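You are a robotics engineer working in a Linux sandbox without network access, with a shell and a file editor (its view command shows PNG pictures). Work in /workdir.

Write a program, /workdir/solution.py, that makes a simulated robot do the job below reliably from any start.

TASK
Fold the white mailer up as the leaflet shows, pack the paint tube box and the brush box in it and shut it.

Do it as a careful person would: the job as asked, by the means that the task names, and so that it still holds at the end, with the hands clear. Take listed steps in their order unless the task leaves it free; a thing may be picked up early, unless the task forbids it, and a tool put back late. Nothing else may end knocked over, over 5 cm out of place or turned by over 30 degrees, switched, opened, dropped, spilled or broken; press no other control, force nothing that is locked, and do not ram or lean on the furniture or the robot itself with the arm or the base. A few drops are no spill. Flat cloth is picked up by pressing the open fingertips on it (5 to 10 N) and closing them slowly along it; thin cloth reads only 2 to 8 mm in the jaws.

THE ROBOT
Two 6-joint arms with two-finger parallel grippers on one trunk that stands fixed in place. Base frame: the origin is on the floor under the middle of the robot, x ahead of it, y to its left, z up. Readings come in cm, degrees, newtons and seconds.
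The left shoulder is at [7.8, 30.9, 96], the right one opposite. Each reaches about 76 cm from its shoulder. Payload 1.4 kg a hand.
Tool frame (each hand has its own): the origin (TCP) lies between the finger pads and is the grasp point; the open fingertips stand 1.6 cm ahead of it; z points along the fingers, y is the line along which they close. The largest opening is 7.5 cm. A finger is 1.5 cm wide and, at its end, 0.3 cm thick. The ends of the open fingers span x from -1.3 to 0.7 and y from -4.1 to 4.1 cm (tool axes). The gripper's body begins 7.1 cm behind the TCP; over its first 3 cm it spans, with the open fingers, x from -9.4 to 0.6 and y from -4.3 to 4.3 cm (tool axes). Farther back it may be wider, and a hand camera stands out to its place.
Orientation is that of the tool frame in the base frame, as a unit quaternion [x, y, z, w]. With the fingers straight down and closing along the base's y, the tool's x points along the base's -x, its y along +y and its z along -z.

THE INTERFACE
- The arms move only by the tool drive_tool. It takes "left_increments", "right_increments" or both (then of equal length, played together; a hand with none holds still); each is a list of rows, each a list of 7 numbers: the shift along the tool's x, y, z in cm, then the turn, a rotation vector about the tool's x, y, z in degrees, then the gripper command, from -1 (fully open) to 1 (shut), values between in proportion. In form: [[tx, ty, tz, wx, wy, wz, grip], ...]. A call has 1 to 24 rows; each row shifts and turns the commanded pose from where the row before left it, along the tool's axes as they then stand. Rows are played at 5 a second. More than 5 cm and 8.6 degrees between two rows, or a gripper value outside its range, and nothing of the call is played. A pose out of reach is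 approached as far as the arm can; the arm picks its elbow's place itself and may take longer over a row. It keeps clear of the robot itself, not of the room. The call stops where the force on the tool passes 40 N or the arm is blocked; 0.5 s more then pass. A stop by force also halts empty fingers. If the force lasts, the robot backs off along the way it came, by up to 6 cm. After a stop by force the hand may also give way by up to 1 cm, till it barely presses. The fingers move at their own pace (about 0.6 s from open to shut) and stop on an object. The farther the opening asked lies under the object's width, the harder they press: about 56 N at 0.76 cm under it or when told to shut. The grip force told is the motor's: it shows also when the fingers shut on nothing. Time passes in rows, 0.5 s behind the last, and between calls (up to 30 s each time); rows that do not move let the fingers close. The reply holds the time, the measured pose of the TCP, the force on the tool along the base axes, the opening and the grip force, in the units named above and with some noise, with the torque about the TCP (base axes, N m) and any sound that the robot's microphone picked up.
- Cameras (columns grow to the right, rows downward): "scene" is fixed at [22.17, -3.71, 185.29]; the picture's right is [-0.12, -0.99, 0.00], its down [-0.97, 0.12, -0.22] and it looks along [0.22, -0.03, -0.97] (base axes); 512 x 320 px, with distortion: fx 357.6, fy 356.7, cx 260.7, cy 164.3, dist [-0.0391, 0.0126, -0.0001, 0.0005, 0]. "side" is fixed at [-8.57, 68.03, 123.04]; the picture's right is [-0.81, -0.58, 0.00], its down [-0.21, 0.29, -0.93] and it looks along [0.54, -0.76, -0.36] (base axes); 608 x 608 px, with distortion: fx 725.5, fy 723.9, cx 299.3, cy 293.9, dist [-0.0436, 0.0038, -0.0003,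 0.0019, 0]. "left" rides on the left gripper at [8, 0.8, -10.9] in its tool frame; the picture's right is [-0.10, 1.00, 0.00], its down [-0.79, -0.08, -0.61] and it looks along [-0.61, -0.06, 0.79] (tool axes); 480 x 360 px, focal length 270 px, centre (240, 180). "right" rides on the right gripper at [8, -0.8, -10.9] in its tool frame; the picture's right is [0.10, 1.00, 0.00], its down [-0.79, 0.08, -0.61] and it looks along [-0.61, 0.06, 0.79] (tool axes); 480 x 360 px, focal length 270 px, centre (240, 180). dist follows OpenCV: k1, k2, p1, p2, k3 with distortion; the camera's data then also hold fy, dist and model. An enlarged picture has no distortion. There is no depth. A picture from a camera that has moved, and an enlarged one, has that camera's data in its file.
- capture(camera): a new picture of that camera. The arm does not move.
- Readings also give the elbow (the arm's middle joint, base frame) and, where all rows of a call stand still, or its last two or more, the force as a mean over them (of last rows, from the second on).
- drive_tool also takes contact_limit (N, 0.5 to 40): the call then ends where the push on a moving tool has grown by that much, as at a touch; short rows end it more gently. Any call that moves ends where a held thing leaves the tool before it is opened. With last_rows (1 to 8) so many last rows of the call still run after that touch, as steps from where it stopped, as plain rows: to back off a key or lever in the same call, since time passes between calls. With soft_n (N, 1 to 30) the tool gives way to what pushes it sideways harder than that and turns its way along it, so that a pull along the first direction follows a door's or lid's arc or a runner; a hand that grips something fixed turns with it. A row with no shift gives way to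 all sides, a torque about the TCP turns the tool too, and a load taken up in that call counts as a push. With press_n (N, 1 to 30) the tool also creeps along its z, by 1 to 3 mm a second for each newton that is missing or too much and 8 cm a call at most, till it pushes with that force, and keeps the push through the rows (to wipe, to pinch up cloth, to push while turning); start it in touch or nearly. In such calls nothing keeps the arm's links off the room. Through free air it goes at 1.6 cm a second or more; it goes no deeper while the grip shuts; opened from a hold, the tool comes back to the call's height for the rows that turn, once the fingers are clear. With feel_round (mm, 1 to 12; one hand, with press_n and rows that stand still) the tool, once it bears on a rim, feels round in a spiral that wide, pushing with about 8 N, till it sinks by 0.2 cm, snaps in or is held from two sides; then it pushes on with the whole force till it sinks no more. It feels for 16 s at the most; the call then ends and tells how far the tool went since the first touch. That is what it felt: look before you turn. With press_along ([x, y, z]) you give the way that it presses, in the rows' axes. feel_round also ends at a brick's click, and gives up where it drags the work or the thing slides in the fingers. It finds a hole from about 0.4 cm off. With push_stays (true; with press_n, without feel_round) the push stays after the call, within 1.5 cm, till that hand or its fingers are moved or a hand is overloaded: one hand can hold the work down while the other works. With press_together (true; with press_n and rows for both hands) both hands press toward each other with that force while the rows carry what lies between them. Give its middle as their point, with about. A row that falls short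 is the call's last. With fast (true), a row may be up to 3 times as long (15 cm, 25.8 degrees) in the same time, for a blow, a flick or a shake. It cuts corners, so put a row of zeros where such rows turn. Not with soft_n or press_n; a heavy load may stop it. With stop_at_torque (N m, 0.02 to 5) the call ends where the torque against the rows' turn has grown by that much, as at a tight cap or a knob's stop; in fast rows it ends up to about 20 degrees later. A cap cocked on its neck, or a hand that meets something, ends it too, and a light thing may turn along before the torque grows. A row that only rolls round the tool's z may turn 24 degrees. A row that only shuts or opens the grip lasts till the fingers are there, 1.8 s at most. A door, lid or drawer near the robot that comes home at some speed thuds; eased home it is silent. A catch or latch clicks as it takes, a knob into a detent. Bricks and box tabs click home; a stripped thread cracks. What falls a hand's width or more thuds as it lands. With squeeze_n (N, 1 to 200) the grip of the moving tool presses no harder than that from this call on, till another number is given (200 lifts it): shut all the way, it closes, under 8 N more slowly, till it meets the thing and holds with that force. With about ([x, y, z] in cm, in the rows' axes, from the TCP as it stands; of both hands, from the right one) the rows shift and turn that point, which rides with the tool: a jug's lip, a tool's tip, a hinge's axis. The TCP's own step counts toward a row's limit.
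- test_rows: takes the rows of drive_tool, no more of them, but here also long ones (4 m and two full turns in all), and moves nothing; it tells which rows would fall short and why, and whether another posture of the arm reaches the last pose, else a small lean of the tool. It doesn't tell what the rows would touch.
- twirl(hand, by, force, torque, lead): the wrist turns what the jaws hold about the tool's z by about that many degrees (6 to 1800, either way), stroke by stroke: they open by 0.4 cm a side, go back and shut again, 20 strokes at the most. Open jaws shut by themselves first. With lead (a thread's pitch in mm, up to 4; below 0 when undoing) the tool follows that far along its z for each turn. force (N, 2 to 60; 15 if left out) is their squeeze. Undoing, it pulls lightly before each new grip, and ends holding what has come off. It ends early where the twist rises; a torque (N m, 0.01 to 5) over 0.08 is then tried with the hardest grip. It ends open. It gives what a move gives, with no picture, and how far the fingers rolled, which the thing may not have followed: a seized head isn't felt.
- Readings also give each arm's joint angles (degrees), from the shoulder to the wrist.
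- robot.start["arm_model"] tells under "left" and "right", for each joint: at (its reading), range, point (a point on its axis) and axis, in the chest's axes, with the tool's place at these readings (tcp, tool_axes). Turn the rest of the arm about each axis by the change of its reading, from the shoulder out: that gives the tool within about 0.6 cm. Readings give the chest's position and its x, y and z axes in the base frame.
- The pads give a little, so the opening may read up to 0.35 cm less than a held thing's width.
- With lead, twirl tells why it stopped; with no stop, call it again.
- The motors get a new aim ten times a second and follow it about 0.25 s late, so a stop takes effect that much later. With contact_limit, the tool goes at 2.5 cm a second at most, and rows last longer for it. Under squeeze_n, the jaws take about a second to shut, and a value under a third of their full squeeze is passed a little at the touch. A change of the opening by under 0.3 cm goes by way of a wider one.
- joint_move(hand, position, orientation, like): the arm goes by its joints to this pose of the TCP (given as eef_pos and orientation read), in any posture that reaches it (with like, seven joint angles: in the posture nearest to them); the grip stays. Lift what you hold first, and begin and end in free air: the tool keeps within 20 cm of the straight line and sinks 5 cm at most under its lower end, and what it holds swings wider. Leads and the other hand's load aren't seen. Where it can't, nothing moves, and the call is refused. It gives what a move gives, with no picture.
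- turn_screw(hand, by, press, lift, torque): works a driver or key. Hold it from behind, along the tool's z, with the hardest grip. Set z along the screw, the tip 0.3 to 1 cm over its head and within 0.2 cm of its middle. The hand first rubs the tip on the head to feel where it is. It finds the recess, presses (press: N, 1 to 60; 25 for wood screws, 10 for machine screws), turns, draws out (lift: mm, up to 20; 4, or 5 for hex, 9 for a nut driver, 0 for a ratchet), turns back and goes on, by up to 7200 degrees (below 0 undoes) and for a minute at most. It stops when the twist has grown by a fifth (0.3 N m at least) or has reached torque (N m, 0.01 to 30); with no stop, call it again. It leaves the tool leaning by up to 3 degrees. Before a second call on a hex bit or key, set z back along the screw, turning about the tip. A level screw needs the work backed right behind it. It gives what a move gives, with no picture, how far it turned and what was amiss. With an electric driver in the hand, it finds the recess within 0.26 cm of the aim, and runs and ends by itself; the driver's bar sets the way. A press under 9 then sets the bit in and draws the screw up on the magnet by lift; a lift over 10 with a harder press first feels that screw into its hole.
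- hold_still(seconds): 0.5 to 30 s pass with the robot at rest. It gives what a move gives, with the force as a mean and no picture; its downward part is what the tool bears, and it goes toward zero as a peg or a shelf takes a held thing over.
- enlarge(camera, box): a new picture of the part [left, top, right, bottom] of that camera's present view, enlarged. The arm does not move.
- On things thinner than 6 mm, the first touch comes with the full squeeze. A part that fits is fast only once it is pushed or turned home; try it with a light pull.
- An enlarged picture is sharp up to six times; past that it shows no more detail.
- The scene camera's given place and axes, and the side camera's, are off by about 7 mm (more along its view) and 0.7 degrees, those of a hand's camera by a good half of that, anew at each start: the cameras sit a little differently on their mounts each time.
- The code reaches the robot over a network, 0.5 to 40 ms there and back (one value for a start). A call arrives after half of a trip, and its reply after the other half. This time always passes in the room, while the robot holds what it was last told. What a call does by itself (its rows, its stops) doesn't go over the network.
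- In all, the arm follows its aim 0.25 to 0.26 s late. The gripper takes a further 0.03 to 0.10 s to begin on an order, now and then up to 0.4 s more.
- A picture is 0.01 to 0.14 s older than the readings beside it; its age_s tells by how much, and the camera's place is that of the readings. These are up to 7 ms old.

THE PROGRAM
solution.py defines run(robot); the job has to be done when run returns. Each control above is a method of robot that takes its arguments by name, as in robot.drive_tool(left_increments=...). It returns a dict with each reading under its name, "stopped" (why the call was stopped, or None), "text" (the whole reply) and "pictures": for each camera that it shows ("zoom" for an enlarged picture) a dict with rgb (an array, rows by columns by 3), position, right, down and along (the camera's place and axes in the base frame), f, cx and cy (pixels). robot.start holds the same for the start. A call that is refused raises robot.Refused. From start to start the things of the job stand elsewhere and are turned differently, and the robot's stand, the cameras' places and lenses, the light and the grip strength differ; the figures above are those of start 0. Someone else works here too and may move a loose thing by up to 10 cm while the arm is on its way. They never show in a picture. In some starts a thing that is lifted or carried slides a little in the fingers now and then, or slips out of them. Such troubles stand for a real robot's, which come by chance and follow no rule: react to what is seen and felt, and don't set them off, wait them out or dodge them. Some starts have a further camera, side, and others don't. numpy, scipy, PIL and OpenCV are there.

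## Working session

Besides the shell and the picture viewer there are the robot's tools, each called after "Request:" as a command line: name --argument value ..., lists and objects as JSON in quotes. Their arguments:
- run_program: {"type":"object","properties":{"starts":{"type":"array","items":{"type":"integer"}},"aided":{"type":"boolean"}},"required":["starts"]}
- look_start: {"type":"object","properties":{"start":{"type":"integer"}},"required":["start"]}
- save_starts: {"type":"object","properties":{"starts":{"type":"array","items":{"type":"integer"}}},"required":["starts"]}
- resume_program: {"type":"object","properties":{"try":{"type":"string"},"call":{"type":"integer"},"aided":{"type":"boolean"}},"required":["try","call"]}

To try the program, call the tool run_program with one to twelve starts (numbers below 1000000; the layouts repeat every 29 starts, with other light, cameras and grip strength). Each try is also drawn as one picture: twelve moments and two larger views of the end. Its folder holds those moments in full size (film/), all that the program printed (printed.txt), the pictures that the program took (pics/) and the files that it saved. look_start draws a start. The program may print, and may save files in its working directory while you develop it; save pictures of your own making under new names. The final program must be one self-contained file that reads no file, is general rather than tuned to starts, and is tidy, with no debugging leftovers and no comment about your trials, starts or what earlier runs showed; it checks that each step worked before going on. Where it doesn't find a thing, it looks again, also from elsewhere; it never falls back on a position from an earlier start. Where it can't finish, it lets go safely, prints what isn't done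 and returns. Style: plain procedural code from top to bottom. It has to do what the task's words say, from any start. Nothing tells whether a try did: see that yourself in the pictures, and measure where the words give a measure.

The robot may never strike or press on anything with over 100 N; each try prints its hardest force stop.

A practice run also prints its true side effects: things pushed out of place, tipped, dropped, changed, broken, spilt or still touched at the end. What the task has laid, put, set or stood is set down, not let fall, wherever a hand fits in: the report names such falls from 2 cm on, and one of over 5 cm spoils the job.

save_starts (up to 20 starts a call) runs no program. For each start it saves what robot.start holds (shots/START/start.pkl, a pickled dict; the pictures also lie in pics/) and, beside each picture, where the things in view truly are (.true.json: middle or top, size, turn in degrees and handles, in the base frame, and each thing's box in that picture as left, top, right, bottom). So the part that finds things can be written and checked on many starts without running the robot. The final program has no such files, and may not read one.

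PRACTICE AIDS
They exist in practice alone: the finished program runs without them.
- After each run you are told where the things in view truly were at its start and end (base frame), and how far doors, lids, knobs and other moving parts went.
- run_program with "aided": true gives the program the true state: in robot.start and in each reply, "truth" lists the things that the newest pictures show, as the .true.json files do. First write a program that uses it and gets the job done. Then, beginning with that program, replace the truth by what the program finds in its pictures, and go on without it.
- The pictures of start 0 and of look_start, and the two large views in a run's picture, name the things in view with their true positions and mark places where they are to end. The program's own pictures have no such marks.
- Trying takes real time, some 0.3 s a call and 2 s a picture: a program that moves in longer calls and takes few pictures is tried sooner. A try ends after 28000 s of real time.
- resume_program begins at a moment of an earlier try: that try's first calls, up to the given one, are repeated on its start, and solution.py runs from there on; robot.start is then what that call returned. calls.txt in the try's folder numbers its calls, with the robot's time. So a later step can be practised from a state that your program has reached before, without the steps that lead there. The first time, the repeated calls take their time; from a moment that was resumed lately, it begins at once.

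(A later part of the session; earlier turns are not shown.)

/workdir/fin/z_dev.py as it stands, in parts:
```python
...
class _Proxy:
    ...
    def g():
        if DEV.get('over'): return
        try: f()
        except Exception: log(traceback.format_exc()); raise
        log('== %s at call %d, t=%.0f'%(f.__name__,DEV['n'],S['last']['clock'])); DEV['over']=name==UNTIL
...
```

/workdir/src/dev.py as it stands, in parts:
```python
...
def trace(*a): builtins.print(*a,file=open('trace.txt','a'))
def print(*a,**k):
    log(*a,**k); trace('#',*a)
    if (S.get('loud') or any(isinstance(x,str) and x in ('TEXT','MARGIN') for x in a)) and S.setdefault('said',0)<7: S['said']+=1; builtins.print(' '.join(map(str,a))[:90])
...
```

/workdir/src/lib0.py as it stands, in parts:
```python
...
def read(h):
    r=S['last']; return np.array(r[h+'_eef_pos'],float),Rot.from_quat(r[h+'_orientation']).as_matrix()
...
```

```bash
cd /workdir; grep -n "fold_flap\|insist\|fold_ear" runs/066_start60/trace.txt | head -32 | sed -e 's/ r \[.*| / | /' | cut -c1-170; echo; grep -n "fold_flap\|insist\|fold_ear" runs/066_start0/trace.txt | head -30 | sed -e 's/ r \[.*| / | /' | cut -c1-170
```

```text
94:109 fold_ears:3 l [-6.6  5.8  8.6] e[ 0.1 -0.   0.1] F[1 0 0] g0.00 | back=87 front=83 @45.0 -10.3 y-10 t0
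95:110 fold_flap:16 l [-6.4 11.   1.5] e[0.2 0.1 0.2] F[-1  1  1] g0.00 | back=87 front=83 @45.0 -10.3 y-10 t0
96:111 fold_flap:17 l [-2.2  9.8  2.3] e[0.2 0.1 0.3] F[-2  1  0] g0.00 | back=90 front=87 Lfe=50 @45.0 -10.4 y-10 t2
97:112 fold_flap:20 l [-3.8  8.9  3.6] e[ 1.  -0.4  1. ] F[-1  0  2] g4.44 | back=87 front=77 Lfe=30 @45.0 -10.4 y-10 t0
98:113 insist:11 l [-4.6  9.2  3.1] e[ 0.2 -0.1  0.5] F[0 0 0] g4.44 | back=87 front=77 Lfe=30 @45.0 -10.4 y-10 t0
99:114 fold_flap:23 l [-4.   8.1  3.1] e[ 0.1 -0.3  0.4] F[-1  0  0] g3.83 | back=87 front=77 Lfe=30 @45.0 -10.4 y-10 t0
100:115 fold_flap:23 l [-3.9  7.5  2.9] e[-0.3  0.3  0.1] F[-3  2  1] g2.83 | back=87 front=80 Lfe=30 @45.0 -10.4 y-10 t0
101:116 insist:11 l [-3.8  7.5  2.9] e[-0.2  0.3  0.1] F[-3  2  1] g2.83 | back=87 front=80 Lfe=30 @45.0 -10.4 y-10 t0
102:117 fold_flap:25 l [-4.8  5.6  2.6] e[-0.3  0.2 -0.1] F[1 0 0] g0.24 | back=87 front=83 Lfe=4 @45.0 -10.4 y-10 t0
103:118 fold_flap:28 l [-4.8 14.8  6.2] e[0.1 0.1 0.2] F[0 0 0] g4.43 | back=87 front=83 Lfe=14 @45.0 -10.4 y-10 t0
104:# 118 FLAP MISSED fold_ear:6
105:# 121 fold_ear:8 sc 168/4 moved [-0.1 -0.2] e [-0.8 -0.1] -1.1 Lfe 10(14) front 85(83) back 87(87) | back=87 front=83 Lfe=14 @45.0 -10.4 y-10 t0
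106:122 fold_flap:16 l [-6.5 11.1  1.6] e[0.  0.2 0.1] F[-1  1  1] g0.00 | back=87 front=83 Lfe=14 @45.0 -10.4 y-10 t0
107:123 fold_flap:17 l [-1.8  9.7  2.3] e[ 0.5 -0.1  0.5] F[-3  1  1] g0.00 | back=87 front=83 Lfe=60 @45.0 -10.4 y-10 t0
108:124 fold_flap:20 l [-3.8  8.7  3.3] e[ 0.8 -0.6  0.7] F[-1  0 -1] g4.37 | back=87 front=78 Lfe=32 @45.0 -10.5 y-10 t0
109:125 insist:11 l [-4.4  9.2  3. ] e[ 0.2 -0.1  0.3] F[1 0 1] g4.37 | back=87 front=78 Lfe=32 @45.0 -10.5 y-10 t0
110:126 fold_flap:23 l [-3.8  8.1  3. ] e[ 0.2 -0.3  0.3] F[-1  0 -1] g3.78 | back=87 front=78 Lfe=32 @45.0 -10.5 y-10 t0
111:127 fold_flap:23 l [-3.6  7.6  2.6] e[-0.2  0.4 -0.1] F[-2  2  1] g2.80 | back=87 front=83 Lfe=32 @45.0 -10.5 y-10 t0
112:128 insist:11 l [-3.6  7.6  2.6] e[-0.1  0.4 -0.1] F[-2  2  1] g2.80 | back=87 front=84 Lfe=32 @45.0 -10.5 y-10 t0
113:129 fold_flap:25 l [-4.7  5.5  2.6] e[-0.3  0.1 -0. ] F[1 1 0] g0.27 | back=87 front=86 Lfe=5 @45.0 -10.5 y-10 t0
114:130 fold_flap:28 l [-4.4 14.8  5.9] e[ 0.   0.1 -0.1] F[ 3  0 -1] g4.38 | back=87 front=83 Lfe=12 @45.0 -10.5 y-10 t0
115:# 130 FLAP MISSED fold_ear:6
116:# 133 fold_ear:8 sc 165/4 moved [ 0.  -0.1] e [-0.8 -0.1] -1.1 Lfe 8(12) front 86(83) back 87(87) | back=87 front=83 Lfe=12 @45.0 -10.5 y-10 t0
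117:134 fold_flap:16 l [-6.5 11.1  1.6] e[-0.   0.2  0.1] F[-1  0  0] g0.00 | back=87 front=83 Lfe=12 @45.0 -10.5 y-10 t0
118:135 fold_flap:17 l [-1.8  9.6  2.3] e[ 0.5 -0.1  0.5] F[-1  1  0] g0.00 | back=87 front=83 Lfe=60 @45.0 -10.5 y-10 t0
119:136 fold_flap:20 l [-3.8  9.   3.2] e[ 0.8 -0.3  0.5] F[-1  0  0] g4.39 | back=87 front=74 Lfe=35 @45.0 -10.5 y-10 t0
120:137 insist:11 l [-4.6  9.   3. ] e[ 0.  -0.3  0.3] F[0 0 1] g4.39 | back=87 front=74 Lfe=35 @45.0 -10.5 y-10 t0
121:138 fold_flap:23 l [-3.9  8.2  2.9] e[ 0.  -0.2  0.2] F[-3  1  0] g3.81 | back=87 front=74 Lfe=35 @45.0 -10.5 y-10 t0
122:139 fold_flap:23 l [-3.7  7.4  2.6] e[-0.3  0.2 -0.1] F[-1  1  1] g2.81 | back=87 front=82 Lfe=35 @45.0 -10.5 y-10 t0
123:140 fold_flap:25 l [-4.6  5.6  2.6] e[-0.3  0.2 -0. ] F[1 0 0] g0.24 | back=87 front=86 Lfe=4 @45.0 -10.6 y-10 t0
124:141 fold_flap:28 l [-4.4 14.7  6. ] e[0. 0. 0.] F[1 1 0] g4.39 | back=87 front=83 Lfe=13 @45.0 -10.6 y-10 t0
125:# 141 FLAP MISSED fold_ear:6

97:112 fold_ears:3 l [-6.6  6.   8.5] e[-0.2  0.1  0. ] F[ 1 -1  0] g0.00 | back=88 front=86 Lfe=-7 @41.2 -9.2 y-11 t0
98:113 fold_flap:16 l [-6.6 11.   1.6] e[-0.2  0.1  0. ] F[-1  1  1] g0.00 | back=88 front=86 Lfe=-7 @41.2 -9.2 y-11 t0
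99:114 fold_flap:17 l [-2.4  9.7  1.7] e[-0.2 -0.1 -0. ] F[-2  2  0] g0.00 | back=89 front=93 Lfe=61 @41.2 -9.2 y-11 t1
100:115 fold_flap:20 l [-3.9  9.2  2.9] e[ 0.6 -0.1  0.3] F[-2  0  0] g4.38 | back=88 front=76 Lfe=81 @41.2 -9.2 y-11 t0
101:116 insist:11 l [-4.   9.2  2.9] e[ 0.5 -0.1  0.2] F[0 1 1] g4.38 | back=88 front=76 Lfe=81 @41.2 -9.2 y-11 t0
102:117 insist:11 l [-4.2  9.2  2.8] e[ 0.2 -0.1  0.1] F[0 0 1] g4.38 | back=88 front=76 Lfe=80 @41.2 -9.2 y-11 t0
103:118 fold_flap:23 l [-4.   8.5  2.6] e[-0.1  0.1 -0. ] F[-1  2  1] g3.80 | back=88 front=80 Lfe=88 @41.2 -9.2 y-11 t0
104:119 fold_flap:23 l [-3.5  8.2  2.4] e[-0.2  1.  -0.3] F[-2  5  1] g2.81 | back=88 front=86 Lfe=92 @41.2 -9.3 y-11 t0
105:120 insist:11 l [-3.5  8.1  2.4] e[-0.2  0.9 -0.3] F[-1  5  1] g2.81 | back=88 front=86 Lfe=92 @41.2 -9.3 y-11 t0
106:121 insist:11 l [-3.4  8.   2.3] e[-0.2  0.8 -0.4] F[-2  6  3] g2.81 | back=88 front=87 Lfe=93 @41.2 -9.3 y-11 t0
107:122 fold_flap:25 l [-4.7  7.6  1.4] e[-0.6  2.2 -1.3] F[ 1  5 -2] g0.01 | back=89 front=91 Lfe=76 @41.2 -9.8 y-10 t0
108:123 fold_flap:28 l [-4.3 14.8  6. ] e[-0.1  0.1 -0. ] F[ 1 -1 -1] g4.42 | back=92 front=86 Lfe=54 lid=-4 @41.8 -10.0 y-11 t0
109:# 123 FLAP MISSED fold_ear:6
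110:# 126 fold_ear:8 sc 172/0 moved [ 0.5 -0.8] e [-0.5  0.4] 0.7 Lfe 21(54) front 88(86) back 91(92) | back=92 front=86 Lfe=54 lid=-4 @41.8 -10.0 y-11 t0
111:127 fold_flap:16 l [-6.5 11.   1.6] e[-0.1  0.1  0.1] F[0 0 1] g0.00 | back=92 front=86 Lfe=54 lid=-4 @41.8 -10.0 y-11 t0
112:128 fold_flap:17 l [-1.7  9.5  2.4] e[ 0.5 -0.3  0.7] F[-3  1  1] g0.00 | back=92 front=86 Lfe=73 lid=-4 @41.8 -10.0 y-11 t0
113:129 fold_flap:20 l [-3.7  9.   3.2] e[ 0.7 -0.3  0.6] F[ 0  0 -1] g4.38 | back=92 front=77 Lfe=85 lid=-4 @41.8 -10.0 y-11 t0
114:130 insist:11 l [-4.   9.   3.2] e[ 0.5 -0.3  0.5] F[-1  0  0] g4.38 | back=92 front=77 Lfe=84 lid=-4 @41.8 -10.0 y-11 t0
115:131 insist:11 l [-4.4  9.2  3. ] e[ 0.1 -0.1  0.4] F[-2  1  1] g4.38 | back=92 front=77 Lfe=80 lid=-4 @41.8 -10.0 y-11 t0
116:132 fold_flap:23 l [-4.2  8.5  2.7] e[-0.3  0.1  0.1] F[0 1 0] g3.80 | back=92 front=81 Lfe=89 lid=-4 @41.8 -10.0 y-11 t0
117:133 fold_flap:23 l [-3.7  7.9  2.6] e[-0.4  0.7 -0.1] F[-1  3  1] g2.80 | back=92 front=85 Lfe=100 lid=-4 @41.8 -10.0 y-11 t0
118:134 insist:11 l [-3.6  7.9  2.6] e[-0.3  0.7 -0.1] F[-2  5  2] g2.80 | back=92 front=86 Lfe=100 lid=-4 @41.8 -10.0 y-11 t0
119:135 insist:11 l [-3.5  7.9  2.6] e[-0.2  0.7 -0.1] F[-1  5  2] g2.82 | back=92 front=86 Lfe=100 lid=-4 @41.8 -10.0 y-11 t0
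120:136 fold_flap:25 l [-4.4  6.1  2.3] e[-0.2  0.7 -0.3] F[1 1 1] g0.46 | back=92 front=90 Lfe=172 lid=-4 @41.8 -10.1 y-11 t0
121:137 fold_flap:28 l [-4.3 14.9  5.8] e[-0.1  0.1 -0.2] F[ 2 -1  0] g4.39 | back=92 front=86 Lfe=92 lid=-4 @41.8 -10.1 y-11 t0
122:# 140 fold_ear:8 sc 169/0 moved [ 0.  -0.1] e [-0.4  0.4] 0.7 Lfe 94(92) front 87(86) back 90(92) | back=92 front=86 Lfe=92 lid=-4 @41.8 -10.1 y-11 t0
123:141 fold_ears:9 l [ 2.  18.1 10. ] e[-0.   0.1  0. ] F[-3 -1  0] g4.39 | back=85 front=86 Lfe=92 @41.8 -10.1 y-11 t0
124:142 fold_flap:16 l [ 6.5 10.6  2.7] e[ 0.  -0.   0.1] F[2 0 0] g0.01 | back=85 front=86 Lfe=92 @41.8 -10.1 y-11 t0
125:143 fold_flap:17 l [2.6 9.8 2.4] e[ 0.2  0.3 -0.3] F[ 3  0 -1] g0.01 | back=85 front=86 Lbe=54 Lfe=92 @41.8 -10.1 y-11 t0
126:144 fold_flap:20 l [4.3 9.4 2.7] e[-0.2  0.1  0. ] F[-1  1  0] g4.42 | back=85 front=86 Lbe=72 Lfe=92 @41.7 -10.1 y-11 t0
```

```bash
cd /workdir; cat > tools/ff.py <<'E'
import sys,re,glob,numpy as np
# summary of each fold_flap call in traces
for d in sys.argv[1:]:
    L=open(d+'/trace.txt').read().split('\n'); cur=[]; 
    for l in L:
        m=re.match(r'(\d+) (fold_flap|insist|sweep_flap|pinch_flap):(\d+) l \[(.*?)\] e\[(.*?)\] F\[(.*?)\] g(\S+) r \[(.*?)\] e\[(.*?)\] F\[(.*?)\] g(\S+) \|(.*)',l)
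        if m: cur.append(m); continue
        if cur and not l.startswith('#') or (cur and ' sc ' in l):
            v=lambda s:np.array(s.split(),float)
            h=0 if max(float(m[7]) for m in cur)-min(float(m[7]) for m in cur)>2 else 4; s=1 if h==0 else -1
            p=v(cur[0][4+h]); kind='wing' if p[2]>6 else 'fe' if p[0]<0 else 'be'; nm='LR'[h>0]+kind; wall={'fe':'front','be':'back','wing':'lid'}[kind]
            out=[]
            for i,m in enumerate(cur):
                if i==0 or (m[2]=='insist' and cur[i+1][2]=='insist'): continue
                T=dict(x.split('=') for x in m[12].split() if '=' in x); e=v(m[5+h])*[1 if kind=='fe' else -1,s,1]
                out.append('%s(%.1f %.1f %.1f)%s/%s'%('i' if m[2]=='insist' else '',*e,T.get(nm,'?'),T.get(wall,'0')))
            print(kind,d.split('start')[1],nm,'g%s'%cur[-2][7+h],' '.join(out).replace('0.','.').replace('-.0','0').replace('.0 ',' ')); cur=[]
E
python3 tools/ff.py runs/066_start{0,6,8,15,18,60} | sort -s -k1,1
```

```text
be 0 Lbe g0.42 (-.2 .3 -.3)54/85 (.2 .1 .0)72/85 (.2 .1 -.3)89/85 ( .2 -.2)112/85 (.1 .8 -.1)172/87 (.1 .1 0)94/86
be 0 Rbe g0.47 (-.2 .2 -.4)50/0 (.2  0)69/0 (.2 0 -.4)89/0 (.1 0 -.3)114/86 (.2 .4 -.3)172/86 (  -.2)93/86
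be 6 Rbe g0.44 (-.2 .2 -.2)54/83 (.1  -.1)69/83 (.2 .1 -.4)85/83 (-.1 .2 -.2)107/83 (.1 .6 -.2)172/88 (.1 .1 -.1)94/86
be 6 Lbe g0.44 (0 .1 -.1)54/0 (.1 .1 .2)66/0 (.2 0 -.1)86/0 (.2 -.1 0)112/85 (.2 .4 .1)172/86 (.1 .1 -.4)94/86
be 8 Rbe g0.46 (-.1  .0)62/84 (.1 -.1 .1)76/84 (0 -.1 -.1)90/84 (-.4 .2 .0)110/84 i(-.3 .2 .0)110/84 (-.2 .6 .1)172/87 (.1 .3 .1)94/86
be 8 Lbe g0.48 (-.3 .3 -.1)46/0 (-.1 .1 .1)65/0 ( 0 0)91/0 (.1 0 .0)117/86 (.1 .6 0)172/86 (-.2 .1 .1)93/86
be 15 Rbe g0.43 (-.4 .4 -.2)48/83 ( .1 .1)69/83 ( .1 -.1)85/83 (-.1 .2 -.1)109/83 (.1 .7 0)172/87 ( .1 0)94/86
be 15 Lbe g0.50 (-.2 .1 .0)44/0 (-.1 .1 .2)57/0 (-.2 .1 .1)77/0 (.1 .1 -.1)109/0 (.2 .5 .1)172/85 (.2 .1 -.3)101/85
be 18 Rbe g0.47 (-.2 .4 -.3)48/84 (.1 .1 -.1)70/84 (.3 .1 -.4)88/84 (.2 .1 -.2)114/84 (.3 .7 -.2)172/88 (.1 .1 -.1)93/87
be 18 Lbe g0.48 (-.9 .3 .2)12/0 (-.4 .4 .1)36/86 i(-.3 .3 .1)40/86 (-.5 .4 .0)66/0 i(-.1 -.1 .3)89/0 (.1 -.2 .0)120/86 (.1 .4 .0)172/86 (0 .2 .1)93/86
fe 0 Lfe g0.01 (-.2 -.1 0)61/93 (.6 -.1 .3)81/76 i(.2 -.1 .1)80/76 (-.1 .1 0)88/80 (-.2 1 -.3)92/86 i(-.2 .8 -.4)93/87 (-.6 2.2 -1.3)76/91 (-.1 .1 0)54/86
fe 0 Lfe g0.46 (.5 -.3 .7)73/86 (.7 -.3 .6)85/77 i(.1 -.1 .4)80/77 (-.3 .1 .1)89/81 (-.4 .7 -.1)100/85 i(-.2 .7 -.1)100/86 (-.2 .7 -.3)172/90 (-.1 .1 -.2)92/86
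fe 0 Rfe g0.47 (-.4 0 -.2)45/0 (.4 0 -.1)65/86 i(.3 -.1 -.1)65/86 (-.3 .1 -.4)79/86 (-.8 .5 -.5)108/86 i(.1 -.2 -.1)121/86 (.6 .2 -.2)172/86 (-.1 .1 -.1)93/86
fe 6 Rfe g0.41 (-.8 .2 -.7)48/94 (.5 0 .1)80/77 i(.1 -.2 .0)80/76 (-.2 .1 -.1)89/77 (-.5 .8 -.3)97/82 i(-.4 .6 -.3)99/84 (-.2 .8 -.5)172/90 (0 .1 0)93/86
fe 6 Lfe g0.51 (-.3 -.1 -.1)53/86 (.5 .1 .3)68/86 i(.3 -.1 .3)69/86 (-.1  .1)87/86 (.1 -.2 .3)118/86 (.4 .2 .0)172/87 (  .0)94/87
fe 8 Rfe g0.39 (-.2  .0)57/94 (.8 -.2 .3)80/77 i(0 0 .1)76/77 (-.2 .1 .0)87/78 (-.3 .7 -.1)98/83 i(-.2 .5 -.1)98/84 (-.1 .8 -.3)172/92 (  .0)93/86
fe 8 Lfe g0.50 (.1 -.1 .2)62/86 (1 -.1 .5)78/86 i(.2 -.2 .2)74/86 (-.1 .2 .1)86/86 ( .2 0)112/86 (.4 .3 0)172/87 (.1 .2 .0)94/87
fe 15 Rfe g0.00 (-.1 .1 .0)54/93 (.6 -.1 .3)79/77 i(.3 -.1 .3)77/76 (-.2 .2 -.1)83/77 (-.4 .8 -.2)93/80 i(-.2 .7 -.3)94/83 (-.5 2.3 -1.3)73/89 ( .1 0)53/86
fe 15 Rfe g0.45 (.7 -.3 .8)72/86 (1 -.3 .6)84/79 i(.1 -.1 .1)78/79 (-.1 .1 .1)86/81 (-.3 .6 -.1)100/84 i(-.2 .5 -.1)101/86 (0 .7 -.3)172/91 (.1 .1 0)92/86
fe 15 Lfe g0.40 (.1 -.1 .1)57/0 (.7 -.1 .3)70/0 i(.2 -.2 .2)68/0 (-.3  .0)79/0 (-.5 .2 -.2)102/0 i(-.3  -.2)106/0 (.3 .5 -.1)172/87 (-.1 .1 .1)92/87
fe 18 Rfe g0.49 (-1 .3 -.7)37/95 (.3 .1 -.1)73/81 (-.3 .1 -.2)89/80 (-.7 .2 -.4)114/78 i(-.3  -.2)116/80 (0 .4 -.2)172/88 (  0)93/82
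fe 18 Lfe g0.43 (.1 .1 .1)55/0 (.9  .4)70/0 i(-.3 -.1 .0)62/83 (-.4 .4 -.3)71/83 i(-.2 .1 -.2)78/0 (-.3 .3 -.3)103/0 i(-.2 .1 -.1)107/83 (.4 .4 -.2)172/84 ( .1 -.1)92/84
fe 60 Lfe g0.24 (.2 .1 .3)50/87 (1 -.4 1.0)30/77 i(.2 -.1 .5)30/77 (.1 -.3 .4)30/77 (-.3 .3 .1)30/80 i(-.2 .3 .1)30/80 (-.3 .2 -.1)4/83 (.1 .1 .2)14/83
fe 60 Lfe g0.27 (.5 -.1 .5)60/83 (.8 -.6 .7)32/78 i(.2 -.1 .3)32/78 (.2 -.3 .3)32/78 (-.2 .4 -.1)32/83 i(-.1 .4 -.1)32/84 (-.3 .1 0)5/86 ( .1 -.1)12/83
fe 60 Lfe g0.24 (.5 -.1 .5)60/83 (.8 -.3 .5)35/74 i( -.3 .3)35/74 ( -.2 .2)35/74 (-.3 .2 -.1)35/82 (-.3 .2 0)4/86 (  .0)13/83
fe 60 Lfe g0.22 (.4 -.2 .5)61/83 (.7 -.5 .7)31/76 i( -.2 .2)31/76 (.2 -.3 .3)31/76 (-.4 .2 -.1)32/82 i(-.2 .2 -.1)32/84 (-.3 0 -.1)5/87 (-.4 .1 -.2)12/83
fe 60 Lfe g0.25 (.5 -.2 .6)62/83 (.8 -.6 .8)32/78 i(-.1 -.1 .1)32/78 (0 -.3 .2)32/78 (-.3 .2 -.1)32/82 (-.4  -.2)5/86 (-.1 -.1 -.3)13/83
wing 0 Rwing g0.47 ( .6 .2)49/0 (.9 .2 .3)69/0 i(.1 .1 .3)67/0 (-.2 .3 .3)79/0 (-.5 .6 .2)102/0 i(  .3)112/0 ( .7 .2)172/0 (.3 .2 .2)94/0
wing 0 Lwing g0.49 (-.9 .5 0)28/0 (-.1 .4 .0)55/0 (-.3 .2 .1)80/0 (-.7 .5 .1)111/0 i(  0)115/0 (.3 .5 -.2)172/0 (.1 .1 .1)94/0
wing 6 Rwing g0.41 (-.7 .5 0)31/0 (.1 .3 -.2)53/0 (-.5 .5 -.2)63/0 i(-.3 .2 -.2)72/0 (-.6 .5 -.1)100/0 i( -.2 -.1)113/0 (.3 .5 -.3)172/0 (.2 .2 0)93/0
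wing 6 Lwing g0.01 (-.9 .5 -.1)20/0 (-.6 .4 0)18/-3 i(-.4 .2 0)22/-3 (-1.1 .5 .0)20/-3 i(-.9 .4 0)22/-3 (-1.8 .3 .3)13/-3 i(-1.4 .3 .3)16/-3 (-.2 .4 -.1)9/0 ( .1 -.3)9/0
wing 6 Lwing g0.47 (-.3 .3 -.2)48/0 (.5 .1 .0)69/0 i(0 -.1 .1)70/0 (-.3 .2 .1)82/0 (-.7 .3 .0)110/0 i(-.1 .1 .0)110/0 (-.2 .6 -.2)172/0 (.2 .3 -.1)94/0
wing 8 Rwing g0.47 (-.9 .3 .1)36/0 (.3 .1 .1)65/0 (-.1 0 .2)85/0 (-.5 .2 .2)109/0 i(-.2 .1 .1)110/0 (.1 .5 -.2)172/0 (0  .3)94/0
wing 8 Lwing g0.48 (-.9 .6 .1)28/0 (.1 .3 -.1)60/-2 (-.2 .3 .0)76/-2 (-.5 .5 .0)104/0 i(-.3 .2 0)111/0 (.2 .5 -.2)172/0 (-.1 .1 .0)93/0
wing 15 Rwing g0.43 (-.7 .4 -.2)38/0 (.5 .1 -.1)68/0 i(.3  -.1)68/0 (-.2 .1 .0)83/0 (-.6 .5 0)105/0 i(-.3 .1 0)111/0 (.1 .8 -.3)172/0 (.1  .3)93/0
wing 15 Lwing g0.46 (-.7 .4 -.1)28/0 (.2 .2 .2)56/0 (-.2 .2 .2)74/0 (-.5 .5 .2)100/0 i(-.2 -.1 .1)114/0 (.3 .4 0)172/0 (.1 .2 .3)93/0
wing 18 Rwing g0.46 (-.5 .5 -.1)42/0 (.5 .2 -.2)66/0 i(.4  -.2)68/0 (-.1 .1 -.1)83/0 (-.5 .4 -.1)109/0 i(.1 .1 -.1)112/0 (.1 .7 -.2)172/0 (.1 .1 -.1)92/0
wing 18 Lwing g0.45 (-.8 .6 -.1)26/0 (-.2 .3 0)49/0 i(-.2 .2 .0)50/0 (-.8 .5 .1)60/0 i(-.3 0 .1)78/0 (-.6 .2 .2)110/0 i(-.2 -.1 .2)115/0 (.2 .5 -.2)172/0 ( .2 .0)93/0
```

```bash
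cd /workdir; cat tools/dry.py; grep -n "TEXT\|scoop:11\|==" runs/066_start14/log.txt | cut -c1-200 | head -20; ls /tmp/*.py
```

```text
# dry run of solution.py against a kinematic stand-in: reach, hand-hand, trunk, table, leaflet, item clearances per call
import sys
exec(open('/workdir/tools/geo.py').read())
LEAF=json.load(open('/workdir/tools/leaf.json')); LEAF['2']=[77,-18,71,24]
def where():
    f=sys._getframe()
    while f and not (f.f_back and f.f_back.f_code.co_name=='run'): f=f.f_back
    return '%s:%d'%(f.f_code.co_name,f.f_lineno-f.f_code.co_firstlineno)
class Fake:
    class Refused(Exception): pass
    def __init__(s,n):
        s.start=pickle.load(open(f'/workdir/shots/{n}/start.pkl','rb')); s.start['truth']=json.load(open(f'/workdir/shots/{n}/pics/000_scene.true.json'))['things']
        s.P={h:[np.array(s.start[h+'_eef_pos']),Rot.from_quat(s.start[h+'_orientation']).as_matrix(),7.5] for h in HANDS}; s.n=0; s.id=n; s.out={}; s.rows=0
    def reply(s):
        r={'stopped':None,'text':'','truth':s.start['truth'],'clock':0}
        for h,(p,R,g) in s.P.items(): r.update({h+'_eef_pos':p,h+'_orientation':Rot.from_matrix(R).as_quat(),h+'_finger_gap':g,h+'_wrist_force':np.zeros(3),h+'_grip_force':0})
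        return r
    def note(s,k,v,lim,*info):
        w=where()
        if v<lim and v<s.out.get((w,k),(99,))[0]: s.out[w,k]=(round(float(v),1),*info)
    def drive_tool(s,**kw):
        s.n+=1; N=max(len(kw.get(h+'_increments',[])) for h in HANDS); s.rows+=N; st=where().split(':')[0]
        for i in range(N):
            for h in HANDS:
                if h+'_increments' in kw:
                    r=np.array(kw[h+'_increments'][i]); p,R,g=s.P[h]; assert np.linalg.norm(r[:3])<=5 and np.linalg.norm(r[3:6])<=8.6,r
                    s.P[h]=[p+R@r[:3],R@rot(r[3:6]),round((1-r[6])*3.75)]
                    q,m=ik(h,*s.P[h][:2]); s.note('reach',m,3,h[0],q.round().astype(int).tolist())
                    if (N-1-i)%2: continue
                    s.note('body',hand_body(h,*s.P[h]),1.5,h[0]); s.note('table',hand_table(h,*s.P[h]),.4,h[0])
                    X=s.P[h][0]+hand_geo(h,s.P[h][2])[0][::3]@s.P[h][1].T; W=seg_of(h,*s.P[h][:2])
                    a,b,c,d=LEAF[str(s.id)]; t=unit([c-a,d-b,0]); n=np.array([t[1],-t[0],0]); n=-n*np.cos(.61)+[0,0,np.sin(.61)]
                    for Y,rad in ((X,0),(W,3.6)):
                        e=Y-[a,b,74]; l=e@t; s.note('leaf',np.hypot(np.maximum(e@n,0),np.maximum(np.maximum(-l,l-43),0)).min()-rad,1.5,h[0],rad)
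                    if st not in ('start','park','pack','tuck','wings','close','wings_in'):
                        for xy,az,_ in s.G['S']['item'].values(): s.note('item',(np.abs(X-[*xy,76])-[6,.6,2]).max(1).min(),2,h[0])
            if (N-1-i)%2==0 and np.linalg.norm(s.P['left'][0]-s.P['right'][0])<30: s.note('hh',*(lambda d:(d[0],1.5,d[1]))(hand_hand(s.P['left'],s.P['right'])))
        return s.reply()
    def hold_still(s,**k): s.n+=1; return s.reply()
    def capture(s,camera): s.n+=1; return dict(s.reply(),pictures={camera:s.start['pictures'][camera]})
if __name__=='__main__':
  for n in sys.argv[1:] or ['0']:
    G={}; exec(open('/workdir/solution.py').read(),G); G['print']=lambda *a,**k:None; G['KP']=1e9; G['RESUME']=None; G['S']['dry']=0; tb=G['true_box']; G['true_box']=lambda:(tb(),G['S'].update(dry=1)); G['checkpoint']=lambda n:None; G['trace']=lambda *a:None
    F=Fake(int(n)); F.G=G; G['run'](F); print('start',n,G['S']['home'][:2],'rows',F.rows,'calls',F.n)
    for (w,k),v in F.out.items(): print('  ',w,k,*v)
2:== calibrate at call 11, t=16
9:== clear_table at call 33, t=50
10:37 scoop:11 sc 180/0 moved [-0. -0.] e [ 0.5 -0.2] 0.1 |  @29.6 8.1 y-10 t0
12:49 raise_back_off_table:8 TEXT ["left hand out of reach, approached as far as the arm can: row 7 (row 7: the arm would meet the robot's body; s"]
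13:52 raise_back_off_table:10 TEXT ["left hand out of reach, approached as far as the arm can: row 1 (row 1: the arm would meet the robot's body; s"]
14:54 raise_back_off_table:11 TEXT ["left hand out of reach, approached as far as the arm can: row 16 (row 16: the arm would meet the robot's body;"]
16:== raise_back_off_table at call 63, t=90
19:== take_lid at call 79, t=112
20:86 crease_back:9 TEXT ['stopped in row 3 (left hand): the arm was blocked; the commanded pose is now the measured one']
22:== crease_back at call 98, t=169
/tmp/a.py
/tmp/final.py
/tmp/r.py
/tmp/t.py
/tmp/x1.py
```

```bash
cd /workdir; sed -n 1,60p tools/geo.py; grep -n "crease_back" runs/066_start14/trace.txt | cut -c1-210 | head; grep -m3 "meet the robot" -r runs/066_start14/calls.txt | cut -c1-400; cat tools/leaf.json
```

```text
import json,glob,sys,os
for f in ('lib1','kin','vis0'): exec(open(f'/workdir/src/{f}.py').read())
from scipy.spatial import ConvexHull
def load(path):
    c=json.load(open(path[:-4]+'.json'))
    for k in ('position','right','down','along'): c[k]=np.array(c[k],float)
    c['rgb']=cv2.imread(path)[:,:,::-1].copy()
    return c
def save(name,ims,cols=2):
    if not isinstance(ims,list): ims=[ims]
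    h=max(i.shape[0] for i in ims); w=max(i.shape[1] for i in ims); cols=min(cols,len(ims))
    M=np.full((h*((len(ims)+cols-1)//cols),w*cols,3),255,np.uint8)
    for k,i in enumerate(ims): M[k//cols*h:k//cols*h+i.shape[0],k%cols*w:k%cols*w+i.shape[1]]=i
    cv2.imwrite('/workdir/v/'+name+'.png',M[:,:,::-1])
def boxv(x,y,z): return np.array([[a,b,c] for a in x for b in y for c in z],float)
def cyl(a,b,r,n=10):
    a,b=np.array(a,float),np.array(b,float); F=frame(b-a,x=[.3,.5,.8]); t=np.arange(n)*2*np.pi/n
    ring=r*(np.cos(t)[:,None]*F[:,0]+np.sin(t)[:,None]*F[:,1]); return np.vstack([a+ring,b+ring])
def hand_parts(h,g):
    P={}
    lev=[(1.45,-.6,.25),(-.85,-2.6,.5),(-4,-5.5,1.5),(-6,-9.4,2.),(-7.1,-9.4,2.)]
    for s in (1,-1):
        for i,(a,b) in enumerate(zip(lev,lev[1:])):
            P['f%+d_%d'%(s,i)]=np.array([[x,s*(g/2+y),z] for z,x0,t in (a,b) for x in (x0,.6) for y in (0,t)])
    P['body']=boxv((-9.4,.6),(-4.3,4.3),(-10.1,-7.1))
    P['motor']=cyl((-4.45,0,-10.1),(-4.45,0,-19),3.2)
    s=SIDE[h]; ax=frame([-.61,-.06*s,.79],y=[-.1*s,1,0]); cam=np.array([8,.8*s,-10.9])
    P['cam']=boxv((-1.4,1.4),(-1.4,1.4),(-2.8,0))@ax.T+cam
    P['boom']=cyl((-2,0,-13),cam-1.4*ax[:,2],.6,6)
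    return P
def arm_parts(h,p,R):
    q,m=ik(h,p,R); s=SIDE[h]; yaw=np.radians(-s*q[0]); e=np.array([np.cos(yaw),np.sin(yaw),0])
    way=lambda a:np.sin(np.radians(a))*e+[0,0,np.cos(np.radians(a))]
    A=np.array([6,30*s,96])+2*e; E=A+26.4*way(q[1]); V=E+25.22*way(q[1]+q[2]-13.77); W=V+7.4*way(q[1]+q[2]+q[3])
    return {'upper':cyl(A,E,3.2),'fore':cyl(E,V,3.2),'wrist':cyl(V,W,3.5),'block':cyl(W,W+10.5*way(q[1]+q[2]+q[3]-90),3.2)}
def parts(h,p,R,g,arm=True):
    P={k:p+v@R.T for k,v in hand_parts(h,g).items()}
    if arm: P.update(arm_parts(h,p,R))
    return P
def wire(im,c,P,col,up=1):
    for v in P.values():
        if ((v-c['position'])@c['along']).min()<1: continue
        q=proj(c,v)*up; cv2.polylines(im,[cv2.convexHull(q.astype(np.float32)).astype(np.int32)],True,col,1,cv2.LINE_AA)
    return im
from functools import lru_cache
def surf(v,step=.6):
    H=ConvexHull(v); out=[v]
    for t in H.simplices:
        a,b,c=v[t]; n=int(max(np.linalg.norm(b-a),np.linalg.norm(c-a),np.linalg.norm(c-b))/step)+1
        i,j=np.mgrid[:n+1,:n+1]; k=i+j<=n; out.append(a+i[k,None]/n*(b-a)+j[k,None]/n*(c-a))
    p=np.vstack(out); return p[np.unique(np.round(p/(step*.7)),axis=0,return_index=True)[1]]
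@lru_cache(None)
def hand_geo(h,g):
    P=hand_parts(h,g); pts=[np.vstack([v,surf(v,.25 if k.endswith('_0') else .45 if k[0]=='f' else .8)]) for k,v in P.items()]
    return np.vstack(pts),np.concatenate([[k]*len(p) for k,p in zip(P,pts)]),{k:np.unique(ConvexHull(v).equations.round(5),axis=0) for k,v in P.items()}
def seg_of(h,p,R):
    q,m=ik(h,p,R); s=SIDE[h]; yaw=np.radians(-s*q[0]); e=np.array([np.cos(yaw),np.sin(yaw),0])
    way=lambda a:np.sin(np.radians(a))*e+[0,0,np.cos(np.radians(a))]
    A=np.array([6,30*s,96])+2*e; E=A+26.4*way(q[1]); V=E+25.22*way(q[1]+q[2]-13.77); d=way(q[1]+q[2]+q[3]); W=V+7.4*d
    out=way(q[1]+q[2]+q[3]-90)
69:80 crease_back:3 l [ 5.3  1.7 11.1] e[ 0.9  0.1 -0.1] F[3 0 8] g0.22 r [-1.6 -6.3  0.5] e[-0.3 -0.4  0.3] F[-3 -2 16] g3.97 | back=82 lid=6 @35.4 2.1 y1 t0
70:81 crease_back:4 l [ 5.2  1.7 11.1] e[ 0.8  0.1 -0.1] F[3 1 7] g0.22 r [ -2.  -20.   14.1] e[ 0.  -0.   0.1] F[ 1 -1 -1] g7.49 | back=82 Ltop=4 lid=6 @35.4 2.1 y1 t0
71:82 crease_back:8 l [ 2.2  1.7 10.9] e[1.1 0.1 0.2] F[2 0 8] g0.22 r [ -2.  -20.   14.1] e[ 0.  -0.   0.1] F[ 0  1 -1] g7.49 | back=98 Ltop=4 lid=5 @35.4 2.1 y1 t0
72:83 crease_back:8 l [-0.9  1.7  9.8] e[1.  0.  0.6] F[-1  2  9] g0.22 r [ -1.9 -20.   14.1] e[ 0.1 -0.   0.1] F[ 1  2 -1] g7.49 | back=116 Ltop=4 lid=2 @35.4 2.1 y1 t0
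73:84 crease_back:8 l [-2.7  1.5  8.3] e[ 1.  -0.2  0.9] F[ 1 -1  6] g0.22 r [ -1.9 -20.   14.1] e[ 0.1 -0.   0.1] F[0 0 0] g7.49 | back=134 Ltop=4 lid=-6 @35.6 1.9 y0 t0
74:85 crease_back:8 l [-2.9  1.3  7.7] e[ 1.4 -0.4  1.8] F[-4  0 13] g0.22 r [ -1.9 -20.   14.1] e[ 0.1 -0.   0.1] F[-1  0  0] g7.49 | back=138 Lbe=-3 Lin=9 Ltop=4 lid=-4 @36.1 1.7 y0 t0
75:# 86 crease_back:9 TEXT ['stopped in row 3 (left hand): the arm was blocked; the commanded pose is now the measured one']
76:87 crease_back:9 l [-3.8  1.6  7.2] e[ 0.6 -0.   1.3] F[-4  2 15] g0.21 r [ -2.  -20.   14.2] e[ 0.  -0.   0.2] F[-1  0  0] g7.49 | back=139 Lbe=-5 Lin=9 Ltop=4 lid=-4 @35.6 1.8 y1 t0
77:89 crease_back:11 l [ 4.2  1.2 11.3] e[ 0.5 -0.5  0.1] F[-1  0  2] g0.21 r [ -1.8 -20.   14.4] e[ 0.2 -0.   0.4] F[-1  0 -1] g7.49 | back=94 Ltop=4 @35.7 1.5 y0 t0
78:90 crease_back:14 l [ 4.3  1.9 12.1] e[-0.1  0.3 -0.6] F[0 1 0] g0.21 r [ -1.8 -20.   14.4] e[ 0.2 -0.   0.4] F[1 0 0] g7.49 | back=87 Ltop=4 @34.8 2.7 y1 t3
{"0": [74.3, -22.0, 70.1, 20.3], "1": [73.6, -9.7, 70.6, 32.3], "2": [10.0, -68.0, 10.0, 67.7], "3": [75.9, -16.7, 72.4, 25.0], "4": [59.7, -5.0, 66.0, 36.7], "5": [63.5, -14.0, 59.8, 28.3], "6": [71.4, -18.7, 74.5, 23.7], "7": [53.7, -13.7, 65.2, 27.0], "8": [69.9, -35.3, 61.4, 6.0], "9": [75.3, -27.3, 69.7, 14.3], "10": [62.9, -26.0, 68.9, 15.7], "11": [67.8, -13.7, 70.3, 29.0], "12": [61.3, -15.3, 64.3, 26.7], "13": [67.9, -25.0, 66.3, 17.0], "14": [52.6, -9.7, 58.9, 33.0], "15": [79.4, -17.0, 70.8, 23.3], "16": [77.8, -10.3, 73.9, 31.0], "17": [62.8, -19.7, 69.9, 22.3], "18": [62.4, 0.7, 64.6, 40.0], "19": [79.4, -24.3, 70.3, 17.7]}
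```

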